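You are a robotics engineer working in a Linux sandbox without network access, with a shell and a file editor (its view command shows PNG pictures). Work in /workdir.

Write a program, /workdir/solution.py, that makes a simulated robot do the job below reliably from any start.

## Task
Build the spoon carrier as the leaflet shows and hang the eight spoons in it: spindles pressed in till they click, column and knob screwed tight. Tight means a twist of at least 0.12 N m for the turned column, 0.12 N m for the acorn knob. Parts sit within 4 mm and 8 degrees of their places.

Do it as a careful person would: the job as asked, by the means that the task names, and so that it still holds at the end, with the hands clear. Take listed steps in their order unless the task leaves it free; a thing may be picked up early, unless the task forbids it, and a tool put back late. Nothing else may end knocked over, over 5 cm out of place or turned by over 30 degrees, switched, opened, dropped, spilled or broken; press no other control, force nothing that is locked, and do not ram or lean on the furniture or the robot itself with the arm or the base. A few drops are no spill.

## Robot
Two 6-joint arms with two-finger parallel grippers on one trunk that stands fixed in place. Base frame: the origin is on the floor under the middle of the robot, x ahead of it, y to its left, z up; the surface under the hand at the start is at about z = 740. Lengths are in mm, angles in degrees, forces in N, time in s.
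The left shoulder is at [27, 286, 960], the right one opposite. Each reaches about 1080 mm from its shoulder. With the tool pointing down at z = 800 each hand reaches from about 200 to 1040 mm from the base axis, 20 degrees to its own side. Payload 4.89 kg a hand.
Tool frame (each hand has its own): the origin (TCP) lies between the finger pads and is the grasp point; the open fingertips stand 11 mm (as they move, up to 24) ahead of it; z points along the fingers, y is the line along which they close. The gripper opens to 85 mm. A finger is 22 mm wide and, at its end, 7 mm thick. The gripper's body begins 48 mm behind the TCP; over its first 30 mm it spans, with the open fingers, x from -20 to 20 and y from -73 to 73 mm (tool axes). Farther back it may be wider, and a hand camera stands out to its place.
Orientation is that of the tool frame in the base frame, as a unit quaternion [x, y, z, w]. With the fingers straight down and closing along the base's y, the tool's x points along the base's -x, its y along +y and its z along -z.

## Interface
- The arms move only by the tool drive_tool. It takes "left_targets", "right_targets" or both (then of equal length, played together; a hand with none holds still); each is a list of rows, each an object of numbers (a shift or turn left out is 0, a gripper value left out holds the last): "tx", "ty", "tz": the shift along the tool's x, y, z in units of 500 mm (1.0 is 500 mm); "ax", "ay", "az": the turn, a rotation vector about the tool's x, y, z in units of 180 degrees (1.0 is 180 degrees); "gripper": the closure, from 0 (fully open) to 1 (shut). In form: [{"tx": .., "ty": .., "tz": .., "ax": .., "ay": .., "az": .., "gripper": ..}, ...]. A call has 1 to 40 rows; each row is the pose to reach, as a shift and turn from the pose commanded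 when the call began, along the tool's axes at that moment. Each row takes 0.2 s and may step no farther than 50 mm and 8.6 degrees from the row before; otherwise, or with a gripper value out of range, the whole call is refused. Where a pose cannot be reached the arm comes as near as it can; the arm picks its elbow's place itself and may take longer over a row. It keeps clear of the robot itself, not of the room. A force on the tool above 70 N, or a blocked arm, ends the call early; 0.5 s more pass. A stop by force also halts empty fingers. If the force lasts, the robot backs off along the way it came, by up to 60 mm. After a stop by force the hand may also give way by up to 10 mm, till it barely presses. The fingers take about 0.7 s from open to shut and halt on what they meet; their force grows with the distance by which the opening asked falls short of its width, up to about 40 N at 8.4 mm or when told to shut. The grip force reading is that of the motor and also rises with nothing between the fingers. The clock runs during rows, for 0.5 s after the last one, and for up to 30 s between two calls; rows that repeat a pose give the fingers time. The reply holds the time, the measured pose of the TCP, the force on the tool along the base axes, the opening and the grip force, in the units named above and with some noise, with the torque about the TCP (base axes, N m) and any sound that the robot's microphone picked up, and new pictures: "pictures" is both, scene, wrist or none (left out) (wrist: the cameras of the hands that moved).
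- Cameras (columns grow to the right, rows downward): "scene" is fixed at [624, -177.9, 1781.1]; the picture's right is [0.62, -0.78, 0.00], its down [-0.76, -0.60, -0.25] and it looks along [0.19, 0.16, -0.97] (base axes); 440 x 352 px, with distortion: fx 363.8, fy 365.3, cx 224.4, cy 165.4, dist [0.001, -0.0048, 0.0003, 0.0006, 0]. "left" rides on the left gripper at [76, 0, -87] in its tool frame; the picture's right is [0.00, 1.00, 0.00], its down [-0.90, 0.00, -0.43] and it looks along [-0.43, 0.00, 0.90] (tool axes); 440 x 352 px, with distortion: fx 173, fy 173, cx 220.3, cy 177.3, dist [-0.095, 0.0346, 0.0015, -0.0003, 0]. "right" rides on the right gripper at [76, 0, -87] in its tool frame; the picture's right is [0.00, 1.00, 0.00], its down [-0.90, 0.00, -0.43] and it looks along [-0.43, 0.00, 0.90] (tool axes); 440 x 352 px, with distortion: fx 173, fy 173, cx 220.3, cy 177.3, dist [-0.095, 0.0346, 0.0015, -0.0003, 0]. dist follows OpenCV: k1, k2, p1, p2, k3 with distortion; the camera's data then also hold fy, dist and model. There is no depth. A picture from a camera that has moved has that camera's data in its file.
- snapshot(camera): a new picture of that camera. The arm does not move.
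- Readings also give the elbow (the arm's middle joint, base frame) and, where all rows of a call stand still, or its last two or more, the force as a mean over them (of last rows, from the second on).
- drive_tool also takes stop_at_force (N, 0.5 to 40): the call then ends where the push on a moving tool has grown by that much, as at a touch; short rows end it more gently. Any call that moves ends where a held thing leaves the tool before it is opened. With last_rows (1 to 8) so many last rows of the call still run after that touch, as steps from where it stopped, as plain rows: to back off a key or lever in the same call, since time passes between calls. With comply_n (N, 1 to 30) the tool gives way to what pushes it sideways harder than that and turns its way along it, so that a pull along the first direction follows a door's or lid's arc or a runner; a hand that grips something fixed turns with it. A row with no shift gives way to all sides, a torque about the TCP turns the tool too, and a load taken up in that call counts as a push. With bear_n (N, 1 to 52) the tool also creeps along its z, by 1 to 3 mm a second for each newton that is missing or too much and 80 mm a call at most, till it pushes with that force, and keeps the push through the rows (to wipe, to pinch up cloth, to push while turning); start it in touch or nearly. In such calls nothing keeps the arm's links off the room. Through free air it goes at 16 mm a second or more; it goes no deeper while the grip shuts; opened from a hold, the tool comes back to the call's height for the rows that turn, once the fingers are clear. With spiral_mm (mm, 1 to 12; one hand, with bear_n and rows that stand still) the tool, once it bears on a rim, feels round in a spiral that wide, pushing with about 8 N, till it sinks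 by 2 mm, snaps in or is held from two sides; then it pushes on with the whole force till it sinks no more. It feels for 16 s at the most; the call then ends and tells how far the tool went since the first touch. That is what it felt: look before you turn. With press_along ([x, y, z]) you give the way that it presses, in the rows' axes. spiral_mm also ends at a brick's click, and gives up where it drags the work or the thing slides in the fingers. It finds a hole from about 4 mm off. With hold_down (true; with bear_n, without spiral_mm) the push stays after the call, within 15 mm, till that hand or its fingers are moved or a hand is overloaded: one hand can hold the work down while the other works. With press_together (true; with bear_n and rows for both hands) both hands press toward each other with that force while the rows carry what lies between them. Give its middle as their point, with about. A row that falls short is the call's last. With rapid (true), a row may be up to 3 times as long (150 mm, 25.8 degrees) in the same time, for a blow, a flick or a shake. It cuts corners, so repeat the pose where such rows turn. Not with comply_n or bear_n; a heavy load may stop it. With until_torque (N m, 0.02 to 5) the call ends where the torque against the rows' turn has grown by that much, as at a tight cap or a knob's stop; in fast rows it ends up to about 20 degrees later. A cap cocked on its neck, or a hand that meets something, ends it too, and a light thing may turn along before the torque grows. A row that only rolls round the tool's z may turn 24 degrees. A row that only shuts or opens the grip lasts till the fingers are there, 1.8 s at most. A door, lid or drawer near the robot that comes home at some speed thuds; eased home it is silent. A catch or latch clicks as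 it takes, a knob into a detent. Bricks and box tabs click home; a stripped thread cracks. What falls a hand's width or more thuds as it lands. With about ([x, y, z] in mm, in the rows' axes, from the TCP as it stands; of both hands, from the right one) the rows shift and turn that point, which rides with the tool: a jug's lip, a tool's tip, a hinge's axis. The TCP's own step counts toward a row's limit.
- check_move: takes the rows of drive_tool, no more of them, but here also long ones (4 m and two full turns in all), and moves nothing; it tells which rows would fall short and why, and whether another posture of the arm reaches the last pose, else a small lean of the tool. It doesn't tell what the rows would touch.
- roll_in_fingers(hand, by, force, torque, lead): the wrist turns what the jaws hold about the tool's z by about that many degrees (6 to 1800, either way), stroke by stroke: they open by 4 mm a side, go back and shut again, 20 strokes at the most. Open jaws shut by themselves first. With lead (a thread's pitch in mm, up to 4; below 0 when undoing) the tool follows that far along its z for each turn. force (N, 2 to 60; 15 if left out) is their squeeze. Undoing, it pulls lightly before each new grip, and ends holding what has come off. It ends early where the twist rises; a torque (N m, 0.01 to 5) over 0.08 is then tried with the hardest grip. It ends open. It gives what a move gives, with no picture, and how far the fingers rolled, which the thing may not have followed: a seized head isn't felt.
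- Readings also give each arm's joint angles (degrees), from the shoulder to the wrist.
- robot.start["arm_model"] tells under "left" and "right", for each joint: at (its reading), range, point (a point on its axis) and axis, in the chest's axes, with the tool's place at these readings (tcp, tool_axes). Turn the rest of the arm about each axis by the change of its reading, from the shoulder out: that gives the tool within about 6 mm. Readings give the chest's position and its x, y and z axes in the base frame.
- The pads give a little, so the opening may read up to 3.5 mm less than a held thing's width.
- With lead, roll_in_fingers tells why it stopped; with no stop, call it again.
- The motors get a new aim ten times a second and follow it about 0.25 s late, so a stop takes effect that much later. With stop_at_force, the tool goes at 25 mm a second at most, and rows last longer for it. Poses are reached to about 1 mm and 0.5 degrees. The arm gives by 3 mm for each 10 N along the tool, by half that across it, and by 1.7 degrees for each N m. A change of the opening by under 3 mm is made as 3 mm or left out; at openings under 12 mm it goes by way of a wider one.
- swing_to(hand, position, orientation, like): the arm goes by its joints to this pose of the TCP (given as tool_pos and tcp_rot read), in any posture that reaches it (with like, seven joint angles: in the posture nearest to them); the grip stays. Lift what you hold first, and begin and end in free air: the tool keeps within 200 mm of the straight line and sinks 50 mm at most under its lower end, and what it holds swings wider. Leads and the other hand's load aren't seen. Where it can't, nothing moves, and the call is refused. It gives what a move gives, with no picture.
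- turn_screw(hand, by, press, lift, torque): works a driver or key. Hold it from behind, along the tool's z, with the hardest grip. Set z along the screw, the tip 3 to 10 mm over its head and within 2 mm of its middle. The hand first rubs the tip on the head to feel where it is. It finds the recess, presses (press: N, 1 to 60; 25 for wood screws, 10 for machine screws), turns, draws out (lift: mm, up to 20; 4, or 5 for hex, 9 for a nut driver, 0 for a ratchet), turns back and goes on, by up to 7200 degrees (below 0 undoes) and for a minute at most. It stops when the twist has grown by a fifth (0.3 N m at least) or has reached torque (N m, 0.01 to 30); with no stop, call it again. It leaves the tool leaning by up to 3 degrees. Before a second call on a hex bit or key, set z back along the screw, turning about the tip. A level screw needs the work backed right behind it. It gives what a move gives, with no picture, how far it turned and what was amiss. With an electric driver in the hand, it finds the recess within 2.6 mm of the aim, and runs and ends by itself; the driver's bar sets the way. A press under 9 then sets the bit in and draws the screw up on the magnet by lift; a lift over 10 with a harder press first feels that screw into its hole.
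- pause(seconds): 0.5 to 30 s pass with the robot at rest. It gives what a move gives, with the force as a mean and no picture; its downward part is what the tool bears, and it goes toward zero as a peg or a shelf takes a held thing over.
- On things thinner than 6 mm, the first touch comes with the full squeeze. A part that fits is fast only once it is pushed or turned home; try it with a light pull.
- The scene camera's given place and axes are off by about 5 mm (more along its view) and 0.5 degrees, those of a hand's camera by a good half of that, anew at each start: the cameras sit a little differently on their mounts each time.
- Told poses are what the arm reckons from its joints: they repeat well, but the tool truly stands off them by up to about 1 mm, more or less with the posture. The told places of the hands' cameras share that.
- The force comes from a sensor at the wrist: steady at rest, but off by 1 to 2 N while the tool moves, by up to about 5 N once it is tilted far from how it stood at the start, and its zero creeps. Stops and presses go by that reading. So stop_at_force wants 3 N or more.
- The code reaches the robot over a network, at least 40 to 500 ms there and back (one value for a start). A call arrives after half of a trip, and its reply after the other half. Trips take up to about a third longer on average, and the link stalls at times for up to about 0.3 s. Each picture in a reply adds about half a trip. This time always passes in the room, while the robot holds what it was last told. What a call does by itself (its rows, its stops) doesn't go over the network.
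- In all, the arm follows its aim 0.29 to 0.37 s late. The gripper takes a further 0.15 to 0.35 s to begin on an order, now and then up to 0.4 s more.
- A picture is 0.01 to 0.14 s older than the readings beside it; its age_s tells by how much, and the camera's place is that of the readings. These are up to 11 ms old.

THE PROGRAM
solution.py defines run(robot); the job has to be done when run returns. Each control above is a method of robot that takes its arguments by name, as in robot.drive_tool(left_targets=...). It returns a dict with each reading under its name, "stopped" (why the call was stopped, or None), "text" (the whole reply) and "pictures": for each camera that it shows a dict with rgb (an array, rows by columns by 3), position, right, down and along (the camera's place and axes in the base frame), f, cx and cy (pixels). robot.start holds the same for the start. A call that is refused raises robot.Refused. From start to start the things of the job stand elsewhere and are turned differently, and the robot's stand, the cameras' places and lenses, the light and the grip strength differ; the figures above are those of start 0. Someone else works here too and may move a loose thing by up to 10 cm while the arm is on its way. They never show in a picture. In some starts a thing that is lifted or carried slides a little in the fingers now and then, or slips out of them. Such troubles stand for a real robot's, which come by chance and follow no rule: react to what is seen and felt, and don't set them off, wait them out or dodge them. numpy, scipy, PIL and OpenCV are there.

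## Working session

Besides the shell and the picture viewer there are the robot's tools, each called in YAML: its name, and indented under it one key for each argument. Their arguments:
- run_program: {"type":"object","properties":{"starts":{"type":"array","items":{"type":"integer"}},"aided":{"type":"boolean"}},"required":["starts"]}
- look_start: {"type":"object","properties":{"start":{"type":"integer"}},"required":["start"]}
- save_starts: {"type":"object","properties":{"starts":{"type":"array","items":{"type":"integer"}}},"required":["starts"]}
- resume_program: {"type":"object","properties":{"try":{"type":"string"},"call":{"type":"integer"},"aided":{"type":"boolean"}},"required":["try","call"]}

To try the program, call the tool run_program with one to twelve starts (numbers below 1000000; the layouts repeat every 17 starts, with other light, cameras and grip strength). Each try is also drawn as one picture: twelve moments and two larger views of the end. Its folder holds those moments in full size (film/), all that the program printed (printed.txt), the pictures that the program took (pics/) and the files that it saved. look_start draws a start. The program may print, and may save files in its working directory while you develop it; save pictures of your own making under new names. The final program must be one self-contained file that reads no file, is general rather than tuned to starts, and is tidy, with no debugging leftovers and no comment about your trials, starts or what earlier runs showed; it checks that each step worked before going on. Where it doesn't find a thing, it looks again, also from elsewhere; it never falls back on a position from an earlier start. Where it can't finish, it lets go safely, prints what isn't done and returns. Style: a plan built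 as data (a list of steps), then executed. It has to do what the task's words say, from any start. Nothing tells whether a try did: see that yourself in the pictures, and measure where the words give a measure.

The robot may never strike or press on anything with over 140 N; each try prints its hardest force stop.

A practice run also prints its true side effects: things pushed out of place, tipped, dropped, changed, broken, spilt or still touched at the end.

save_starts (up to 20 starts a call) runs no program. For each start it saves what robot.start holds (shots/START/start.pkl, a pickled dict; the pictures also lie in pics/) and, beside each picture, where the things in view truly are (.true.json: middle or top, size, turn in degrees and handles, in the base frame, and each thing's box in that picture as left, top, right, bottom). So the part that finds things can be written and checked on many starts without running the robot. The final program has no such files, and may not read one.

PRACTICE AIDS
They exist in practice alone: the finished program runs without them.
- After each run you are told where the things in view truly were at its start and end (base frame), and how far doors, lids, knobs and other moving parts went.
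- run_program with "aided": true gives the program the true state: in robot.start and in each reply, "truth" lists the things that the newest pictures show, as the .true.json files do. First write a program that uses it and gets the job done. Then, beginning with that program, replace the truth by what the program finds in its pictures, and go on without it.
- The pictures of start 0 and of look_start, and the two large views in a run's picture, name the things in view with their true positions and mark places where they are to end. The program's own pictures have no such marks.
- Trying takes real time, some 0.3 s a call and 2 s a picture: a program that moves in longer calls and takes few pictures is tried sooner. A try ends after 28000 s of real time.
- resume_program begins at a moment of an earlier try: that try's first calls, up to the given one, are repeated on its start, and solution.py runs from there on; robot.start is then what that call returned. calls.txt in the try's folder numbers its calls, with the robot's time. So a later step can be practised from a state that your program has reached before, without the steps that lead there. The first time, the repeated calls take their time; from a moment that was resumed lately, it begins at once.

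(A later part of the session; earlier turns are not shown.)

run_program:
  starts: [169,170,171,172,173,174,175,176,177,178,179,180]

```text
start 169: the program ran to its end; ended at 1273 s after 464 calls; force stops 0; side effects: none; picture: runs/058_start169/film.png
truly, at the start (base frame, mm): round foot middle [715.0, -196.0, 766.0], turned -84.0 degrees; slotted wheel middle [706.0, 359.0, 751.0], turned -103.0 degrees; small wheel middle [680.0, 125.0, 751.0], turned 21.0 degrees; boxwood spoon middle [828.0, -233.0, 829.0], turned -90.0 degrees; boxwood spoon middle [828.0, -289.0, 829.0], turned -90.0 degrees; boxwood spoon middle [828.0, -345.0, 829.0], turned -90.0 degrees; boxwood spoon middle [828.0, -401.0, 829.0], turned -90.0 degrees; boxwood spoon middle [884.0, -233.0, 829.0], turned -90.0 degrees; boxwood spoon middle [884.0, -289.0, 829.0], turned -90.0 degrees; boxwood spoon middle [884.0, -345.0, 829.0], turned -90.0 degrees; boxwood spoon middle [884.0, -401.0, 829.0], turned -90.0 degrees; turned column middle [855.0, 353.0, 771.0], turned 129.0 degrees; acorn knob middle [871.0, -120.0, 753.0], turned -69.0 degrees; turned spindle middle [888.0, 301.0, 781.0], turned -81.0 degrees; turned spindle middle [894.0, 264.0, 781.0], turned -81.0 degrees; turned spindle middle [900.0, 226.0, 781.0], turned -81.0 degrees
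truly, at the end (base frame, mm): round foot middle [690.0, -16.0, 766.0], turned -84.0 degrees; slotted wheel middle [690.0, -16.0, 865.0], turned -50.0 degrees; small wheel middle [691.0, -16.0, 927.0], turned -5.0 degrees; boxwood spoon middle [646.0, 38.0, 844.0], turned -139.0 degrees; boxwood spoon middle [736.0, -71.0, 843.0], turned 40.0 degrees; boxwood spoon middle [685.0, -86.0, 843.0], turned -6.0 degrees; boxwood spoon middle [636.0, -62.0, 843.0], turned -50.0 degrees; boxwood spoon middle [761.0, -23.0, 844.0], turned 85.0 degrees; boxwood spoon middle [745.0, 28.0, 844.0], turned 130.0 degrees; boxwood spoon middle [698.0, 54.0, 844.0], turned 175.0 degrees; boxwood spoon middle [620.0, -9.0, 844.0], turned -94.0 degrees; turned column middle [690.0, -16.0, 865.0], turned 163.0 degrees; acorn knob middle [690.0, -16.0, 958.0], turned -131.0 degrees; turned spindle middle [709.0, 20.0, 890.0], turned -153.0 degrees; turned spindle middle [671.0, -53.0, 890.0], turned -20.0 degrees; turned spindle middle [703.0, -56.0, 890.0], turned -154.0 degrees
The carrier is built and the eight spoons hang in it.

start 170: the program ran to its end; ended at 1595 s after 566 calls; force stops 0; side effects: none; picture: runs/058_start170/film.png
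truly, at the start (base frame, mm): round foot middle [889.0, -42.0, 766.0], turned -79.0 degrees; slotted wheel middle [749.0, 339.0, 751.0], turned -71.0 degrees; small wheel middle [715.0, 21.0, 751.0], turned -55.0 degrees; boxwood spoon middle [831.0, -181.0, 829.0], turned -101.0 degrees; boxwood spoon middle [820.0, -236.0, 829.0], turned -101.0 degrees; boxwood spoon middle [809.0, -291.0, 829.0], turned -101.0 degrees; boxwood spoon middle [798.0, -346.0, 829.0], turned -101.0 degrees; boxwood spoon middle [885.0, -192.0, 829.0], turned -101.0 degrees; boxwood spoon middle [875.0, -247.0, 829.0], turned -101.0 degrees; boxwood spoon middle [864.0, -302.0, 829.0], turned -101.0 degrees; boxwood spoon middle [853.0, -357.0, 829.0], turned -101.0 degrees; turned column middle [987.0, 207.0, 755.0], turned 155.0 degrees; acorn knob middle [976.0, -257.0, 753.0], turned -86.0 degrees; turned spindle middle [913.0, 300.0, 781.0], turned -98.0 degrees; turned spindle middle [907.0, 262.0, 781.0], turned -98.0 degrees; turned spindle middle [902.0, 224.0, 781.0], turned -98.0 degrees
truly, at the end (base frame, mm): round foot middle [692.0, -15.0, 766.0], turned -80.0 degrees; slotted wheel middle [692.0, -15.0, 865.0], turned -50.0 degrees; small wheel middle [692.0, -15.0, 927.0], turned -50.0 degrees; boxwood spoon middle [638.0, -60.0, 843.0], turned -49.0 degrees; boxwood spoon middle [621.0, -9.0, 843.0], turned -94.0 degrees; boxwood spoon middle [686.0, -83.0, 843.0], turned -5.0 degrees; boxwood spoon middle [737.0, -69.0, 843.0], turned 41.0 degrees; boxwood spoon middle [648.0, 39.0, 843.0], turned -140.0 degrees; boxwood spoon middle [697.0, 55.0, 843.0], turned 175.0 degrees; boxwood spoon middle [761.0, -20.0, 843.0], turned 85.0 degrees; boxwood spoon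 middle [745.0, 31.0, 843.0], turned 129.0 degrees; turned column middle [692.0, -15.0, 865.0], turned 79.0 degrees; acorn knob middle [692.0, -15.0, 958.0], turned -176.0 degrees; turned spindle middle [731.0, -2.0, 890.0], turned -53.0 degrees; turned spindle middle [704.0, -54.0, 890.0], turned 115.0 degrees; turned spindle middle [673.0, -51.0, 890.0], turned -109.0 degrees
While trying to press in spindle 5: the spindle slipped out of the fingers.
The carrier is built and the eight spoons hang in it.

start 171: the program ran to its end; ended at 1430 s after 530 calls; force stops 0; side effects: none; picture: runs/058_start171/film.png
truly, at the start (base frame, mm): round foot middle [844.0, -57.0, 766.0], turned 92.0 degrees; slotted wheel middle [726.0, 386.0, 751.0], turned 88.0 degrees; small wheel middle [694.0, 228.0, 751.0], turned -87.0 degrees; boxwood spoon middle [771.0, -227.0, 829.0], turned -89.0 degrees; boxwood spoon middle [773.0, -283.0, 829.0], turned -89.0 degrees; boxwood spoon middle [774.0, -339.0, 829.0], turned -89.0 degrees; boxwood spoon middle [776.0, -395.0, 829.0], turned -89.0 degrees; boxwood spoon middle [827.0, -226.0, 829.0], turned -89.0 degrees; boxwood spoon middle [829.0, -282.0, 829.0], turned -89.0 degrees; boxwood spoon middle [830.0, -338.0, 829.0], turned -89.0 degrees; boxwood spoon middle [832.0, -394.0, 829.0], turned -89.0 degrees; turned column middle [925.0, 119.0, 755.0], turned -171.0 degrees; acorn knob middle [976.0, -137.0, 753.0], turned 142.0 degrees; turned spindle middle [914.0, 298.0, 781.0], turned -117.0 degrees; turned spindle middle [897.0, 264.0, 781.0], turned -117.0 degrees; turned spindle middle [879.0, 230.0, 781.0], turned -117.0 degrees
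truly, at the end (base frame, mm): round foot middle [690.0, -17.0, 766.0], turned 92.0 degrees; slotted wheel middle [691.0, -17.0, 865.0], turned 139.0 degrees; small wheel middle [691.0, -17.0, 927.0], turned -131.0 degrees; boxwood spoon middle [644.0, -69.0, 843.0], turned -41.0 degrees; boxwood spoon middle [638.0, 30.0, 843.0], turned -129.0 degrees; boxwood spoon middle [695.0, -86.0, 843.0], turned 4.0 degrees; boxwood spoon middle [620.0, -21.0, 843.0], turned -86.0 degrees; boxwood spoon middle [737.0, 37.0, 843.0], turned 139.0 degrees; boxwood spoon middle [761.0, -11.0, 843.0], turned 94.0 degrees; boxwood spoon middle [744.0, -63.0, 843.0], turned 47.0 degrees; boxwood spoon middle [686.0, 54.0, 843.0], turned -176.0 degrees; turned column middle [690.0, -17.0, 865.0], turned 48.0 degrees; acorn knob middle [690.0, -17.0, 958.0], turned 131.0 degrees; turned spindle middle [709.0, -53.0, 890.0], turned 122.0 degrees; turned spindle middle [678.0, -55.0, 890.0], turned -101.0 degrees; turned spindle middle [703.0, 22.0, 890.0], turned 156.0 degrees
While trying to stand the knob ready: the knob slipped out of the fingers.
While trying to set the small wheel onto the spindles: the small wheel slipped out of the fingers.
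The carrier is built and the eight spoons hang in it.

start 172: the program ran to its end; ended at 1212 s after 434 calls; force stops 0; side effects: none; picture: runs/058_start172/film.png
truly, at the start (base frame, mm): round foot middle [712.0, -194.0, 766.0], turned -174.0 degrees; slotted wheel middle [718.0, 458.0, 751.0], turned -168.0 degrees; small wheel middle [860.0, 64.0, 751.0], turned -31.0 degrees; boxwood spoon middle [843.0, -113.0, 829.0], turned -71.0 degrees; boxwood spoon middle [861.0, -166.0, 829.0], turned -71.0 degrees; boxwood spoon middle [879.0, -219.0, 829.0], turned -71.0 degrees; boxwood spoon middle [897.0, -272.0, 829.0], turned -71.0 degrees; boxwood spoon middle [896.0, -95.0, 829.0], turned -71.0 degrees; boxwood spoon middle [914.0, -148.0, 829.0], turned -71.0 degrees; boxwood spoon middle [932.0, -201.0, 829.0], turned -71.0 degrees; boxwood spoon middle [950.0, -254.0, 829.0], turned -71.0 degrees; turned column middle [643.0, 275.0, 755.0], turned 71.0 degrees; acorn knob middle [737.0, 163.0, 753.0], turned 75.0 degrees; turned spindle middle [862.0, 377.0, 781.0], turned -93.0 degrees; turned spindle middle [860.0, 339.0, 781.0], turned -93.0 degrees; turned spindle middle [858.0, 301.0, 781.0], turned -93.0 degrees
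truly, at the end (base frame, mm): round foot middle [693.0, 31.0, 766.0], turned -161.0 degrees; slotted wheel middle [693.0, 31.0, 865.0], turned 87.0 degrees; small wheel middle [693.0, 31.0, 927.0], turned -3.0 degrees; boxwood spoon middle [646.0, 81.0, 843.0], turned -138.0 degrees; boxwood spoon middle [688.0, -40.0, 843.0], turned -3.0 degrees; boxwood spoon middle [622.0, 33.0, 843.0], turned -93.0 degrees; boxwood spoon middle [641.0, -18.0, 843.0], turned -48.0 degrees; boxwood spoon middle [745.0, 77.0, 844.0], turned 133.0 degrees; boxwood spoon middle [763.0, 26.0, 844.0], turned 88.0 degrees; boxwood spoon middle [697.0, 99.0, 844.0], turned 177.0 degrees; boxwood spoon middle [740.0, -23.0, 843.0], turned 42.0 degrees; turned column middle [693.0, 31.0, 865.0], turned 155.0 degrees; acorn knob middle [693.0, 31.0, 958.0], turned 160.0 degrees; turned spindle middle [706.0, -8.0, 890.0], turned 116.0 degrees; turned spindle middle [675.0, -6.0, 890.0], turned -107.0 degrees; turned spindle middle [730.0, 13.0, 890.0], turned -169.0 degrees
The carrier is built and the eight spoons hang in it.

start 173: the program ran to its end; ended at 1873 s after 643 calls; force stops 0; side effects: none; picture: runs/058_start173/film.png
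truly, at the start (base frame, mm): round foot middle [899.0, -79.0, 766.0], turned -172.0 degrees; slotted wheel middle [720.0, 287.0, 751.0], turned 171.0 degrees; small wheel middle [704.0, 13.0, 751.0], turned -11.0 degrees; boxwood spoon middle [907.0, -222.0, 829.0], turned -101.0 degrees; boxwood spoon middle [896.0, -277.0, 829.0], turned -101.0 degrees; boxwood spoon middle [885.0, -332.0, 829.0], turned -101.0 degrees; boxwood spoon middle [874.0, -387.0, 829.0], turned -101.0 degrees; boxwood spoon middle [962.0, -233.0, 829.0], turned -101.0 degrees; boxwood spoon middle [951.0, -288.0, 829.0], turned -101.0 degrees; boxwood spoon middle [940.0, -343.0, 829.0], turned -101.0 degrees; boxwood spoon middle [928.0, -398.0, 829.0], turned -101.0 degrees; turned column middle [1019.0, 22.0, 755.0], turned -76.0 degrees; acorn knob middle [706.0, -172.0, 753.0], turned -148.0 degrees; turned spindle middle [859.0, 233.0, 781.0], turned -92.0 degrees; turned spindle middle [858.0, 195.0, 781.0], turned -92.0 degrees; turned spindle middle [856.0, 157.0, 781.0], turned -92.0 degrees
truly, at the end (base frame, mm): round foot middle [686.0, -17.0, 766.0], turned -170.0 degrees; slotted wheel middle [686.0, -17.0, 865.0], turned -139.0 degrees; small wheel middle [686.0, -16.0, 927.0], turned -4.0 degrees; boxwood spoon middle [631.0, -62.0, 843.0], turned -49.0 degrees; boxwood spoon middle [679.0, -86.0, 843.0], turned -6.0 degrees; boxwood spoon middle [730.0, -70.0, 843.0], turned 40.0 degrees; boxwood spoon middle [615.0, -11.0, 843.0], turned -94.0 degrees; boxwood spoon middle [691.0, 53.0, 843.0], turned 175.0 degrees; boxwood spoon middle [755.0, -21.0, 843.0], turned 86.0 degrees; boxwood spoon middle [640.0, 37.0, 843.0], turned -140.0 degrees; boxwood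 spoon middle [738.0, 29.0, 843.0], turned 130.0 degrees; turned column middle [686.0, -17.0, 865.0], turned 123.0 degrees; acorn knob middle [686.0, -17.0, 958.0], turned 103.0 degrees; turned spindle middle [698.0, -55.0, 890.0], turned 39.0 degrees; turned spindle middle [704.0, 20.0, 890.0], turned -167.0 degrees; turned spindle middle [649.0, 2.0, 890.0], turned -61.0 degrees
While trying to press in spindle 1: the spindle slipped out of the fingers.
While trying to press in spindle 4: the fingers slid down the spindle before it clicked.
The carrier is built and the eight spoons hang in it.

start 174: the program ran to its end; ended at 1333 s after 444 calls; force stops 0; side effects: none; picture: runs/058_start174/film.png
truly, at the start (base frame, mm): round foot middle [697.0, -8.0, 766.0], turned -163.0 degrees; slotted wheel middle [724.0, 386.0, 751.0], turned -108.0 degrees; small wheel middle [674.0, 215.0, 751.0], turned -1.0 degrees; boxwood spoon middle [881.0, 4.0, 829.0], turned -102.0 degrees; boxwood spoon middle [869.0, -51.0, 829.0], turned -102.0 degrees; boxwood spoon middle [857.0, -106.0, 829.0], turned -102.0 degrees; boxwood spoon middle [845.0, -160.0, 829.0], turned -102.0 degrees; boxwood spoon middle [936.0, -8.0, 829.0], turned -102.0 degrees; boxwood spoon middle [924.0, -63.0, 829.0], turned -102.0 degrees; boxwood spoon middle [912.0, -118.0, 829.0], turned -102.0 degrees; boxwood spoon middle [899.0, -172.0, 829.0], turned -102.0 degrees; turned column middle [775.0, 176.0, 755.0], turned 37.0 degrees; acorn knob middle [748.0, -257.0, 753.0], turned 16.0 degrees; turned spindle middle [919.0, 351.0, 781.0], turned -97.0 degrees; turned spindle middle [914.0, 313.0, 781.0], turned -97.0 degrees; turned spindle middle [909.0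, 276.0, 781.0], turned -97.0 degrees
truly, at the end (base frame, mm): round foot middle [696.0, -8.0, 766.0], turned -160.0 degrees; slotted wheel middle [696.0, -9.0, 865.0], turned -97.0 degrees; small wheel middle [697.0, -8.0, 927.0], turned -7.0 degrees; boxwood spoon middle [767.0, -18.0, 844.0], turned 83.0 degrees; boxwood spoon middle [706.0, 61.0, 844.0], turned 173.0 degrees; boxwood spoon middle [653.0, 47.0, 844.0], turned -142.0 degrees; boxwood spoon middle [626.0, 0.0, 844.0], turned -97.0 degrees; boxwood spoon middle [640.0, -52.0, 844.0], turned -52.0 degrees; boxwood spoon middle [688.0, -79.0, 844.0], turned -7.0 degrees; boxwood spoon middle [740.0, -64.0, 844.0], turned 38.0 degrees; boxwood spoon middle [753.0, 34.0, 844.0], turned 129.0 degrees; turned column middle [696.0, -8.0, 865.0], turned 159.0 degrees; acorn knob middle [696.0, -8.0, 958.0], turned -24.0 degrees; turned spindle middle [736.0, 2.0, 890.0], turned -53.0 degrees; turned spindle middle [707.0, -48.0, 890.0], turned 113.0 degrees; turned spindle middle [676.0, -44.0, 890.0], turned -111.0 degrees
The carrier is built and the eight spoons hang in it.

start 175: the program ran to its end; ended at 1434 s after 501 calls; force stops 0; side effects: none; picture: runs/058_start175/film.png
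truly, at the start (base frame, mm): round foot middle [927.0, -17.0, 766.0], turned -26.0 degrees; slotted wheel middle [745.0, 382.0, 751.0], turned -99.0 degrees; small wheel middle [763.0, 3.0, 751.0], turned -169.0 degrees; boxwood spoon middle [742.0, -187.0, 829.0], turned -63.0 degrees; boxwood spoon middle [767.0, -237.0, 829.0], turned -63.0 degrees; boxwood spoon middle [792.0, -287.0, 829.0], turned -63.0 degrees; boxwood spoon middle [817.0, -337.0, 829.0], turned -63.0 degrees; boxwood spoon middle [792.0, -162.0, 829.0], turned -63.0 degrees; boxwood spoon middle [817.0, -212.0, 829.0], turned -63.0 degrees; boxwood spoon middle [842.0, -262.0, 829.0], turned -63.0 degrees; boxwood spoon middle [867.0, -312.0, 829.0], turned -63.0 degrees; turned column middle [912.0, 408.0, 755.0], turned 81.0 degrees; acorn knob middle [724.0, 228.0, 753.0], turned 84.0 degrees; turned spindle middle [873.0, 275.0, 781.0], turned -99.0 degrees; turned spindle middle [867.0, 238.0, 781.0], turned -99.0 degrees; turned spindle middle [861.0, 200.0, 781.0], turned -99.0 degrees
truly, at the end (base frame, mm): round foot middle [685.0, 4.0, 766.0], turned -9.0 degrees; slotted wheel middle [685.0, 4.0, 865.0], turned -176.0 degrees; small wheel middle [686.0, 4.0, 927.0], turned -131.0 degrees; boxwood spoon middle [631.0, 50.0, 843.0], turned -131.0 degrees; boxwood spoon middle [691.0, -67.0, 843.0], turned 4.0 degrees; boxwood spoon middle [638.0, -49.0, 843.0], turned -41.0 degrees; boxwood spoon middle [615.0, 0.0, 843.0], turned -86.0 degrees; boxwood spoon middle [732.0, 57.0, 843.0], turned 138.0 degrees; boxwood spoon middle [754.0, 9.0, 843.0], turned 93.0 degrees; boxwood spoon middle [738.0, -43.0, 843.0], turned 48.0 degrees; boxwood spoon middle [680.0, 75.0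, 843.0], turned -178.0 degrees; turned column middle [685.0, 4.0, 865.0], turned 128.0 degrees; acorn knob middle [685.0, 4.0, 958.0], turned 167.0 degrees; turned spindle middle [704.0, -32.0, 890.0], turned 121.0 degrees; turned spindle middle [649.0, -14.0, 890.0], turned -146.0 degrees; turned spindle middle [646.0, 17.0, 890.0], turned -168.0 degrees
The carrier is built and the eight spoons hang in it.

start 176: the program ran to its end; ended at 1573 s after 486 calls; force stops 0; side effects: none; picture: runs/058_start176/film.png
truly, at the start (base frame, mm): round foot middle [910.0, -124.0, 766.0], turned 107.0 degrees; slotted wheel middle [734.0, 329.0, 751.0], turned 16.0 degrees; small wheel middle [734.0, -14.0, 751.0], turned -142.0 degrees; boxwood spoon middle [895.0, -269.0, 829.0], turned -104.0 degrees; boxwood spoon middle [882.0, -323.0, 829.0], turned -104.0 degrees; boxwood spoon middle [869.0, -378.0, 829.0], turned -104.0 degrees; boxwood spoon middle [856.0, -432.0, 829.0], turned -104.0 degrees; boxwood spoon middle [950.0, -282.0, 829.0], turned -104.0 degrees; boxwood spoon middle [936.0, -336.0, 829.0], turned -104.0 degrees; boxwood spoon middle [923.0, -391.0, 829.0], turned -104.0 degrees; boxwood spoon middle [910.0, -445.0, 829.0], turned -104.0 degrees; turned column middle [1006.0, 6.0, 755.0], turned 50.0 degrees; acorn knob middle [678.0, -404.0, 753.0], turned 133.0 degrees; turned spindle middle [877.0, 190.0, 781.0], turned -89.0 degrees; turned spindle middle [877.0, 152.0, 781.0], turned -89.0 degrees; turned spindle middle [878.0, 114.0, 781.0], turned -89.0 degrees
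truly, at the end (base frame, mm): round foot middle [692.0, -26.0, 766.0], turned 107.0 degrees; slotted wheel middle [691.0, -26.0, 865.0], turned 128.0 degrees; small wheel middle [692.0, -26.0, 927.0], turned -142.0 degrees; boxwood spoon middle [635.0, -69.0, 844.0], turned -52.0 degrees; boxwood spoon middle [682.0, -95.0, 844.0], turned -6.0 degrees; boxwood spoon middle [734.0, -80.0, 844.0], turned 38.0 degrees; boxwood spoon middle [621.0, -18.0, 844.0], turned -97.0 degrees; boxwood spoon middle [699.0, 44.0, 844.0], turned 173.0 degrees; boxwood spoon middle [647.0, 29.0, 844.0], turned -143.0 degrees; boxwood spoon middle [760.0, -34.0, 844.0], turned 83.0 degrees; boxwood spoon middle [746.0, 18.0, 844.0], turned 126.0 degrees; turned column middle [692.0, -26.0, 865.0], turned -143.0 degrees; acorn knob middle [692.0, -26.0, 958.0], turned 108.0 degrees; turned spindle middle [731.0, -15.0, 890.0], turned -37.0 degrees; turned spindle middle [702.0, -66.0, 890.0], turned -153.0 degrees; turned spindle middle [671.0, -62.0, 890.0], turned -22.0 degrees
The carrier is built and the eight spoons hang in it.

start 177: the program ran to its end; ended at 1587 s after 607 calls; force stops 0; side effects: none; picture: runs/058_start177/film.png
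truly, at the start (base frame, mm): round foot middle [848.0, 12.0, 766.0], turned -79.0 degrees; slotted wheel middle [722.0, 309.0, 751.0], turned 178.0 degrees; small wheel middle [698.0, -31.0, 751.0], turned -89.0 degrees; boxwood spoon middle [777.0, -203.0, 829.0], turned -75.0 degrees; boxwood spoon middle [791.0, -258.0, 829.0], turned -75.0 degrees; boxwood spoon middle [806.0, -312.0, 829.0], turned -75.0 degrees; boxwood spoon middle [820.0, -366.0, 829.0], turned -75.0 degrees; boxwood spoon middle [831.0, -189.0, 829.0], turned -75.0 degrees; boxwood spoon middle [846.0, -243.0, 829.0], turned -75.0 degrees; boxwood spoon middle [860.0, -297.0, 829.0], turned -75.0 degrees; boxwood spoon middle [874.0, -352.0, 829.0], turned -75.0 degrees; turned column middle [756.0, 137.0, 755.0], turned -3.0 degrees; acorn knob middle [884.0, -95.0, 753.0], turned 161.0 degrees; turned spindle middle [907.0, 296.0, 781.0], turned -97.0 degrees; turned spindle middle [902.0, 259.0, 781.0], turned -97.0 degrees; turned spindle middle [897.0, 221.0, 781.0], turned -97.0 degrees
truly, at the end (base frame, mm): round foot middle [695.0, -12.0, 766.0], turned -61.0 degrees; slotted wheel middle [695.0, -11.0, 865.0], turned -124.0 degrees; small wheel middle [696.0, -11.0, 927.0], turned -79.0 degrees; boxwood spoon middle [707.0, -80.0, 844.0], turned 10.0 degrees; boxwood spoon middle [637.0, 29.0, 844.0], turned -124.0 degrees; boxwood spoon middle [655.0, -69.0, 844.0], turned -35.0 degrees; boxwood spoon middle [625.0, -24.0, 844.0], turned -78.0 degrees; boxwood spoon middle [764.0, 1.0, 844.0], turned 99.0 degrees; boxwood spoon middle [735.0, 47.0, 844.0], turned 144.0 degrees; boxwood spoon middle [753.0, -52.0, 844.0], turned 54.0 degrees; boxwood spoon middle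 [683.0, 58.0, 844.0], turned -171.0 degrees; turned column middle [695.0, -12.0, 865.0], turned 158.0 degrees; acorn knob middle [695.0, -12.0, 958.0], turned -160.0 degrees; turned spindle middle [729.0, 11.0, 890.0], turned 148.0 degrees; turned spindle middle [735.0, -20.0, 890.0], turned -108.0 degrees; turned spindle middle [687.0, -52.0, 890.0], turned -91.0 degrees
While trying to screw the column tight onto the foot: the foot slipped out of the fingers.
While trying to press in spindle 4: the spindle slipped out of the fingers.
While trying to press in spindle 4: the spindle slipped out of the fingers.
The carrier is built and the eight spoons hang in it.

start 178: the program ran to its end; ended at 1477 s after 495 calls; force stops 0; side effects: none; picture: runs/058_start178/film.png
truly, at the start (base frame, mm): round foot middle [947.0, 19.0, 766.0], turned -78.0 degrees; slotted wheel middle [717.0, 314.0, 751.0], turned 153.0 degrees; small wheel middle [715.0, 41.0, 751.0], turned 37.0 degrees; boxwood spoon middle [776.0, -198.0, 829.0], turned -71.0 degrees; boxwood spoon middle [794.0, -251.0, 829.0], turned -71.0 degrees; boxwood spoon middle [812.0, -304.0, 829.0], turned -71.0 degrees; boxwood spoon middle [830.0, -357.0, 829.0], turned -71.0 degrees; boxwood spoon middle [829.0, -179.0, 829.0], turned -71.0 degrees; boxwood spoon middle [847.0, -232.0, 829.0], turned -71.0 degrees; boxwood spoon middle [865.0, -285.0, 829.0], turned -71.0 degrees; boxwood spoon middle [883.0, -338.0, 829.0], turned -71.0 degrees; turned column middle [1004.0, 239.0, 755.0], turned -24.0 degrees; acorn knob middle [737.0, -75.0, 753.0], turned -42.0 degrees; turned spindle middle [903.0, 264.0, 781.0], turned -94.0 degrees; turned spindle middle [901.0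, 227.0, 781.0], turned -94.0 degrees; turned spindle middle [899.0, 189.0, 781.0], turned -94.0 degrees
truly, at the end (base frame, mm): round foot middle [691.0, 57.0, 766.0], turned -29.0 degrees; slotted wheel middle [691.0, 57.0, 865.0], turned 51.0 degrees; small wheel middle [691.0, 57.0, 927.0], turned 6.0 degrees; boxwood spoon middle [734.0, 112.0, 844.0], turned 140.0 degrees; boxwood spoon middle [697.0, -12.0, 844.0], turned 5.0 degrees; boxwood spoon middle [645.0, 2.0, 844.0], turned -39.0 degrees; boxwood spoon middle [620.0, 50.0, 844.0], turned -86.0 degrees; boxwood spoon middle [760.0, 63.0, 844.0], turned 96.0 degrees; boxwood spoon middle [744.0, 12.0, 844.0], turned 51.0 degrees; boxwood spoon middle [683.0, 127.0, 844.0], turned -175.0 degrees; boxwood spoon middle [636.0, 102.0, 844.0], turned -129.0 degrees; turned column middle [691.0, 57.0, 865.0], turned 29.0 degrees; acorn knob middle [691.0, 57.0, 958.0], turned -138.0 degrees; turned spindle middle [679.0, 18.0, 890.0], turned -96.0 degrees; turned spindle middle [710.0, 21.0, 890.0], turned -147.0 degrees; turned spindle middle [730.0, 45.0, 890.0], turned -69.0 degrees
The carrier is built and the eight spoons hang in it.

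start 179: the program ran to its end; ended at 1533 s after 519 calls; force stops 0; side effects: none; picture: runs/058_start179/film.png
truly, at the start (base frame, mm): round foot middle [965.0, 71.0, 766.0], turned 75.0 degrees; slotted wheel middle [744.0, 456.0, 751.0], turned 20.0 degrees; small wheel middle [715.0, 216.0, 751.0], turned -52.0 degrees; boxwood spoon middle [777.0, -81.0, 829.0], turned -93.0 degrees; boxwood spoon middle [774.0, -137.0, 829.0], turned -93.0 degrees; boxwood spoon middle [771.0, -193.0, 829.0], turned -93.0 degrees; boxwood spoon middle [768.0, -248.0, 829.0], turned -93.0 degrees; boxwood spoon middle [833.0, -84.0, 829.0], turned -93.0 degrees; boxwood spoon middle [830.0, -140.0, 829.0], turned -93.0 degrees; boxwood spoon middle [827.0, -196.0, 829.0], turned -93.0 degrees; boxwood spoon middle [824.0, -252.0, 829.0], turned -93.0 degrees; turned column middle [769.0, 145.0, 755.0], turned 67.0 degrees; acorn knob middle [922.0, -169.0, 753.0], turned 87.0 degrees; turned spindle middle [898.0, 319.0, 781.0], turned -84.0 degrees; turned spindle middle [902.0, 281.0, 781.0], turned -84.0 degrees; turned spindle middle [906.0, 243.0, 781.0], turned -84.0 degrees
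truly, at the end (base frame, mm): round foot middle [683.0, 87.0, 766.0], turned 79.0 degrees; slotted wheel middle [683.0, 87.0, 865.0], turned 5.0 degrees; small wheel middle [683.0, 86.0, 927.0], turned 6.0 degrees; boxwood spoon middle [728.0, 140.0, 843.0], turned 140.0 degrees; boxwood spoon middle [613.0, 80.0, 843.0], turned -85.0 degrees; boxwood spoon middle [639.0, 31.0, 843.0], turned -40.0 degrees; boxwood spoon middle [690.0, 16.0, 843.0], turned 6.0 degrees; boxwood spoon middle [754.0, 93.0, 843.0], turned 95.0 degrees; boxwood spoon middle [736.0, 41.0, 843.0], turned 51.0 degrees; boxwood spoon middle [629.0, 131.0, 843.0], turned -129.0 degrees; boxwood spoon middle [677.0, 155.0, 843.0], turned -174.0 degrees; turned column middle [683.0, 87.0, 865.0], turned 176.0 degrees; acorn knob middle [683.0, 87.0, 958.0], turned -92.0 degrees; turned spindle middle [695.0, 126.0, 890.0], turned -149.0 degrees; turned spindle middle [720.0, 106.0, 890.0], turned -11.0 degrees; turned spindle middle [723.0, 75.0, 890.0], turned -69.0 degrees
While trying to set the foot where both hands reach it: the column isn't where it was.
The carrier is built and the eight spoons hang in it.

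start 180: the program ran to its end; ended at 1348 s after 479 calls; force stops 0; side effects: none; picture: runs/058_start180/film.png
truly, at the start (base frame, mm): round foot middle [984.0, 77.0, 766.0], turned 92.0 degrees; slotted wheel middle [706.0, 317.0, 751.0], turned -34.0 degrees; small wheel middle [772.0, 79.0, 751.0], turned 94.0 degrees; boxwood spoon middle [860.0, -134.0, 829.0], turned -113.0 degrees; boxwood spoon middle [838.0, -186.0, 829.0], turned -113.0 degrees; boxwood spoon middle [816.0, -237.0, 829.0], turned -113.0 degrees; boxwood spoon middle [794.0, -289.0, 829.0], turned -113.0 degrees; boxwood spoon middle [912.0, -156.0, 829.0], turned -113.0 degrees; boxwood spoon middle [890.0, -208.0, 829.0], turned -113.0 degrees; boxwood spoon middle [868.0, -259.0, 829.0], turned -113.0 degrees; boxwood spoon middle [846.0, -311.0, 829.0], turned -113.0 degrees; turned column middle [1016.0, 288.0, 770.0], turned -70.0 degrees; acorn knob middle [709.0, -126.0, 753.0], turned -157.0 degrees; turned spindle middle [878.0, 334.0, 781.0], turned -91.0 degrees; turned spindle middle [878.0, 296.0, 781.0], turned -91.0 degrees; turned spindle middle [877.0, 258.0, 781.0], turned -91.0 degrees
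truly, at the end (base frame, mm): round foot middle [699.0, 12.0, 766.0], turned 79.0 degrees; slotted wheel middle [699.0, 12.0, 865.0], turned -3.0 degrees; small wheel middle [700.0, 12.0, 927.0], turned 132.0 degrees; boxwood spoon middle [647.0, -33.0, 844.0], turned -48.0 degrees; boxwood spoon middle [630.0, 16.0, 844.0], turned -94.0 degrees; boxwood spoon middle [696.0, -57.0, 844.0], turned -3.0 degrees; boxwood spoon middle [652.0, 65.0, 844.0], turned -138.0 degrees; boxwood spoon middle [747.0, -39.0, 844.0], turned 42.0 degrees; boxwood spoon middle [703.0, 83.0, 844.0], turned 177.0 degrees; boxwood spoon middle [769.0, 8.0, 844.0], turned 86.0 degrees; boxwood spoon middle [752.0, 60.0, 844.0], turned 131.0 degrees; turned column middle [699.0, 12.0, 865.0], turned 157.0 degrees; acorn knob middle [699.0, 12.0, 958.0], turned 54.0 degrees; turned spindle middle [738.0, 26.0, 890.0], turned -77.0 degrees; turned spindle middle [661.0, -1.0, 890.0], turned -108.0 degrees; turned spindle middle [682.0, -25.0, 890.0], turned -20.0 degrees
The carrier is built and the eight spoons hang in it.
```

```bash
cd /workdir; cmp sol.py solution.py && echo same; ls runs/058_start169; ls runs/058_start169/film; python -c "
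from PIL import Image
print(Image.open('runs/058_start169/film.png').size)"; head -30 runs/058_start169/calls.txt | cut -c1-200
```

```text
same
calls.txt
film
film.png
pics
printed.txt
solution.py
00_0s.png
01_31s.png
02_83s.png
03_134s.png
04_171s.png
05_217s.png
06_402s.png
07_499s.png
08_617s.png
09_764s.png
10_1111s.png
11_1273s.png
(1280, 1000)
1 2.1 s drive_tool
2 4.4 s drive_tool
3 4.5 s snapshot
4 8.3 s drive_tool
5 8.4 s snapshot
6 11.0 s drive_tool
7 11.1 s snapshot
8 16.1 s drive_tool
9 19.4 s drive_tool
10 19.5 s snapshot
11 24.1 s drive_tool
12 27.2 s drive_tool
13 27.3 s snapshot
14 31.1 s drive_tool
15 31.2 s snapshot
16 33.8 s drive_tool
17 33.8 s snapshot
18 38.8 s drive_tool
19 42.2 s drive_tool
20 42.2 s snapshot
21 59.4 s drive_tool
22 59.5 s snapshot
23 61.6 s drive_tool
24 61.6 s snapshot
25 66.3 s drive_tool
26 66.4 s snapshot
27 67.6 s drive_tool
28 70.6 s drive_tool
29 72.7 s drive_tool
30 74.2 s drive_tool
```

View /workdir/runs/058_start169/film.png

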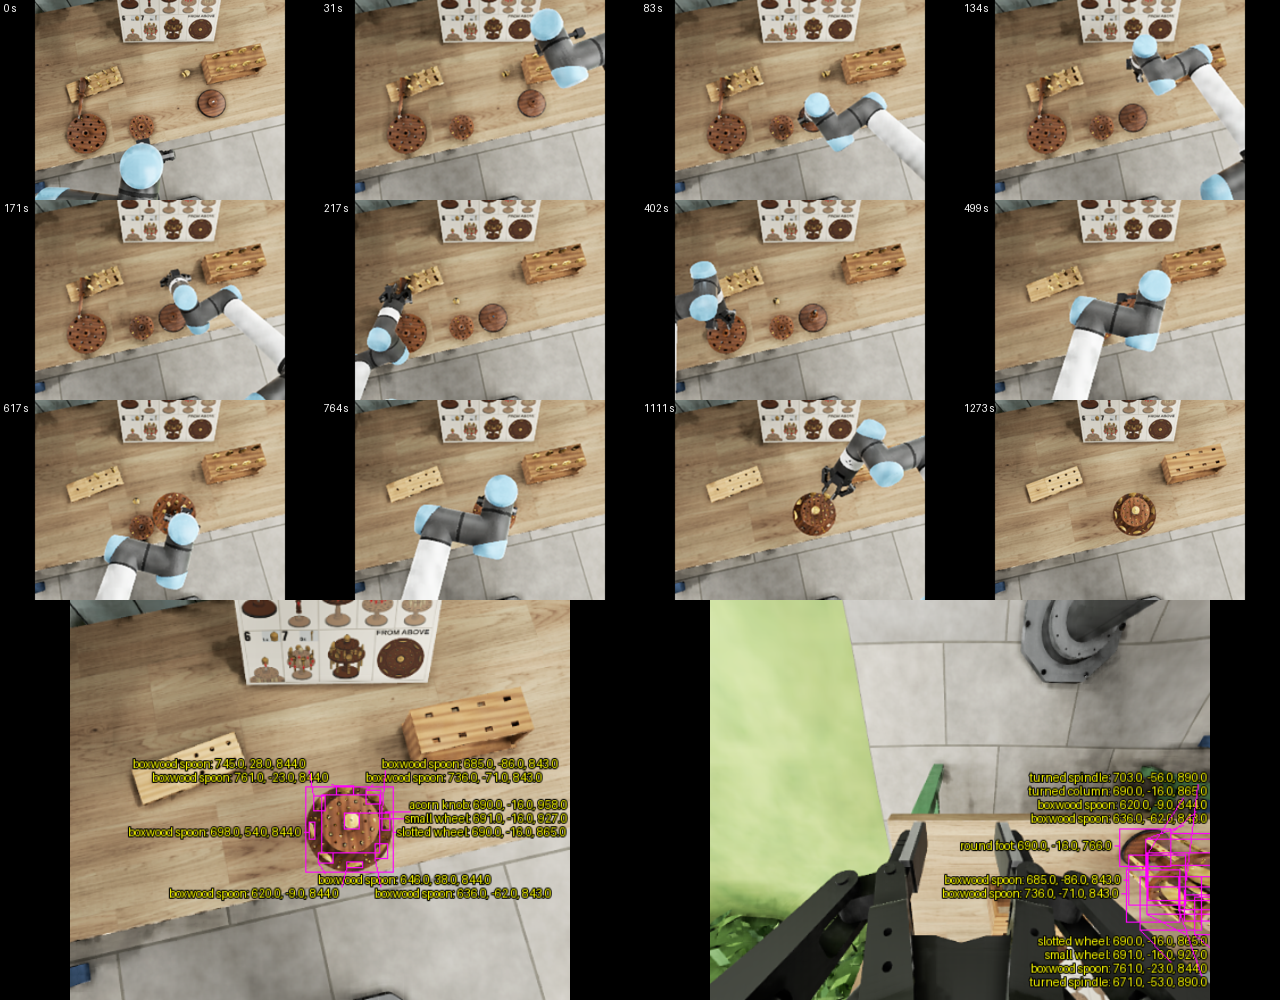

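```bash
cd /workdir; cat > tmp/ends.py <<'E'
import sys, glob
from PIL import Image, ImageDraw
dirs = sorted(glob.glob(f'runs/{sys.argv[1]}_start*'))
W, H = 440, 352
for part in range(0, len(dirs), 6):
    sheet = Image.new('RGB', (W * 4, H * 3))
    for k, d in enumerate(dirs[part:part + 6]):
        fs = sorted(glob.glob(d + '/film/*.png'))
        for j, f in enumerate((fs[0], fs[-1])):
            im = Image.open(f).convert('RGB').resize((W, H))
            ImageDraw.Draw(im).text((4, 4), d.split('_')[1] + ' ' + f.split('/')[-1], fill=(255, 0, 0))
            sheet.paste(im, (W * (2 * (k % 2) + j), H * (k // 2)))
    sheet.save(f'tmp/ends{part // 6}.png')
E
python tmp/ends.py 058
cat > tmp/m58.py <<'E'
import numpy as np
R = {
169: ((690,-16),-50,[(646,38,-139),(736,-71,40),(685,-86,-6),(636,-62,-50),(761,-23,85),(745,28,130),(698,54,175),(620,-9,-94)]),
170: ((692,-15),-50,[(638,-60,-49),(621,-9,-94),(686,-83,-5),(737,-69,41),(648,39,-140),(697,55,175),(761,-20,85),(745,31,129)]),
171: ((691,-17),139,[(644,-69,-41),(638,30,-129),(695,-86,4),(620,-21,-86),(737,37,139),(761,-11,94),(744,-63,47),(686,54,-176)]),
172: ((693,31),87,[(646,81,-138),(688,-40,-3),(622,33,-93),(641,-18,-48),(745,77,133),(763,26,88),(697,99,177),(740,-23,42)]),
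173: ((686,-17),-139,[(631,-62,-49),(679,-86,-6),(730,-70,40),(615,-11,-94),(691,53,175),(755,-21,86),(640,37,-140),(738,29,130)]),
174: ((696,-9),-97,[(767,-18,83),(706,61,173),(653,47,-142),(626,0,-97),(640,-52,-52),(688,-79,-7),(740,-64,38),(753,34,129)]),
175: ((685,4),-176,[(631,50,-131),(691,-67,4),(638,-49,-41),(615,0,-86),(732,57,138),(754,9,93),(738,-43,48),(680,75,-178)]),
176: ((691,-26),128,[(635,-69,-52),(682,-95,-6),(734,-80,38),(621,-18,-97),(699,44,173),(647,29,-143),(760,-34,83),(746,18,126)]),
177: ((695,-11),-124,[(707,-80,10),(637,29,-124),(655,-69,-35),(625,-24,-78),(764,1,99),(735,47,144),(753,-52,54),(683,58,-171)]),
178: ((691,57),51,[(734,112,140),(697,-12,5),(645,2,-39),(620,50,-86),(760,63,96),(744,12,51),(683,127,-175),(636,102,-129)]),
179: ((683,87),5,[(728,140,140),(613,80,-85),(639,31,-40),(690,16,6),(754,93,95),(736,41,51),(629,131,-129),(677,155,-174)]),
180: ((699,12),-3,[(647,-33,-48),(630,16,-94),(696,-57,-3),(652,65,-138),(747,-39,42),(703,83,177),(769,8,86),(752,60,131)]),
}
w = lambda a, p=360: (a + p / 2) % p - p / 2
for s, (c, yaw, sp) in R.items():
    sp = np.array(sp, float); d = sp[:, :2] - c
    r = np.hypot(*d.T); b = np.degrees(np.arctan2(d[:, 1], d[:, 0]))
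    print(s, 'radius %.1f..%.1f' % (r.min(), r.max()), 'off slot %.1f deg' % np.abs(w(b - yaw, 45)).max(),
          'facing error %.1f deg' % np.abs(w(sp[:, 2] - b - 90)).max(), 'slots', len(set(np.round(w(b - yaw) / 45) % 8)))
E
python tmp/m58.py
```

```text
169 radius 69.7..71.7 off slot 1.5 deg facing error 1.9 deg slots 8
170 radius 68.3..71.3 off slot 1.0 deg facing error 2.0 deg slots 8
171 radius 69.1..71.2 off slot 1.1 deg facing error 2.6 deg slots 8
172 radius 68.1..71.6 off slot 1.4 deg facing error 2.1 deg slots 8
173 radius 68.9..71.3 off slot 1.8 deg facing error 1.7 deg slots 8
174 radius 70.4..71.6 off slot 1.1 deg facing error 2.0 deg slots 8
175 radius 69.2..71.3 off slot 0.8 deg facing error 2.0 deg slots 8
176 radius 69.0..70.6 off slot 0.7 deg facing error 2.7 deg slots 8
177 radius 70.0..71.2 off slot 1.3 deg facing error 1.5 deg slots 8
178 radius 69.3..71.7 off slot 1.3 deg facing error 2.0 deg slots 8
179 radius 68.3..71.3 off slot 1.8 deg facing error 2.0 deg slots 8
180 radius 68.8..71.5 off slot 1.3 deg facing error 1.3 deg slots 8
```

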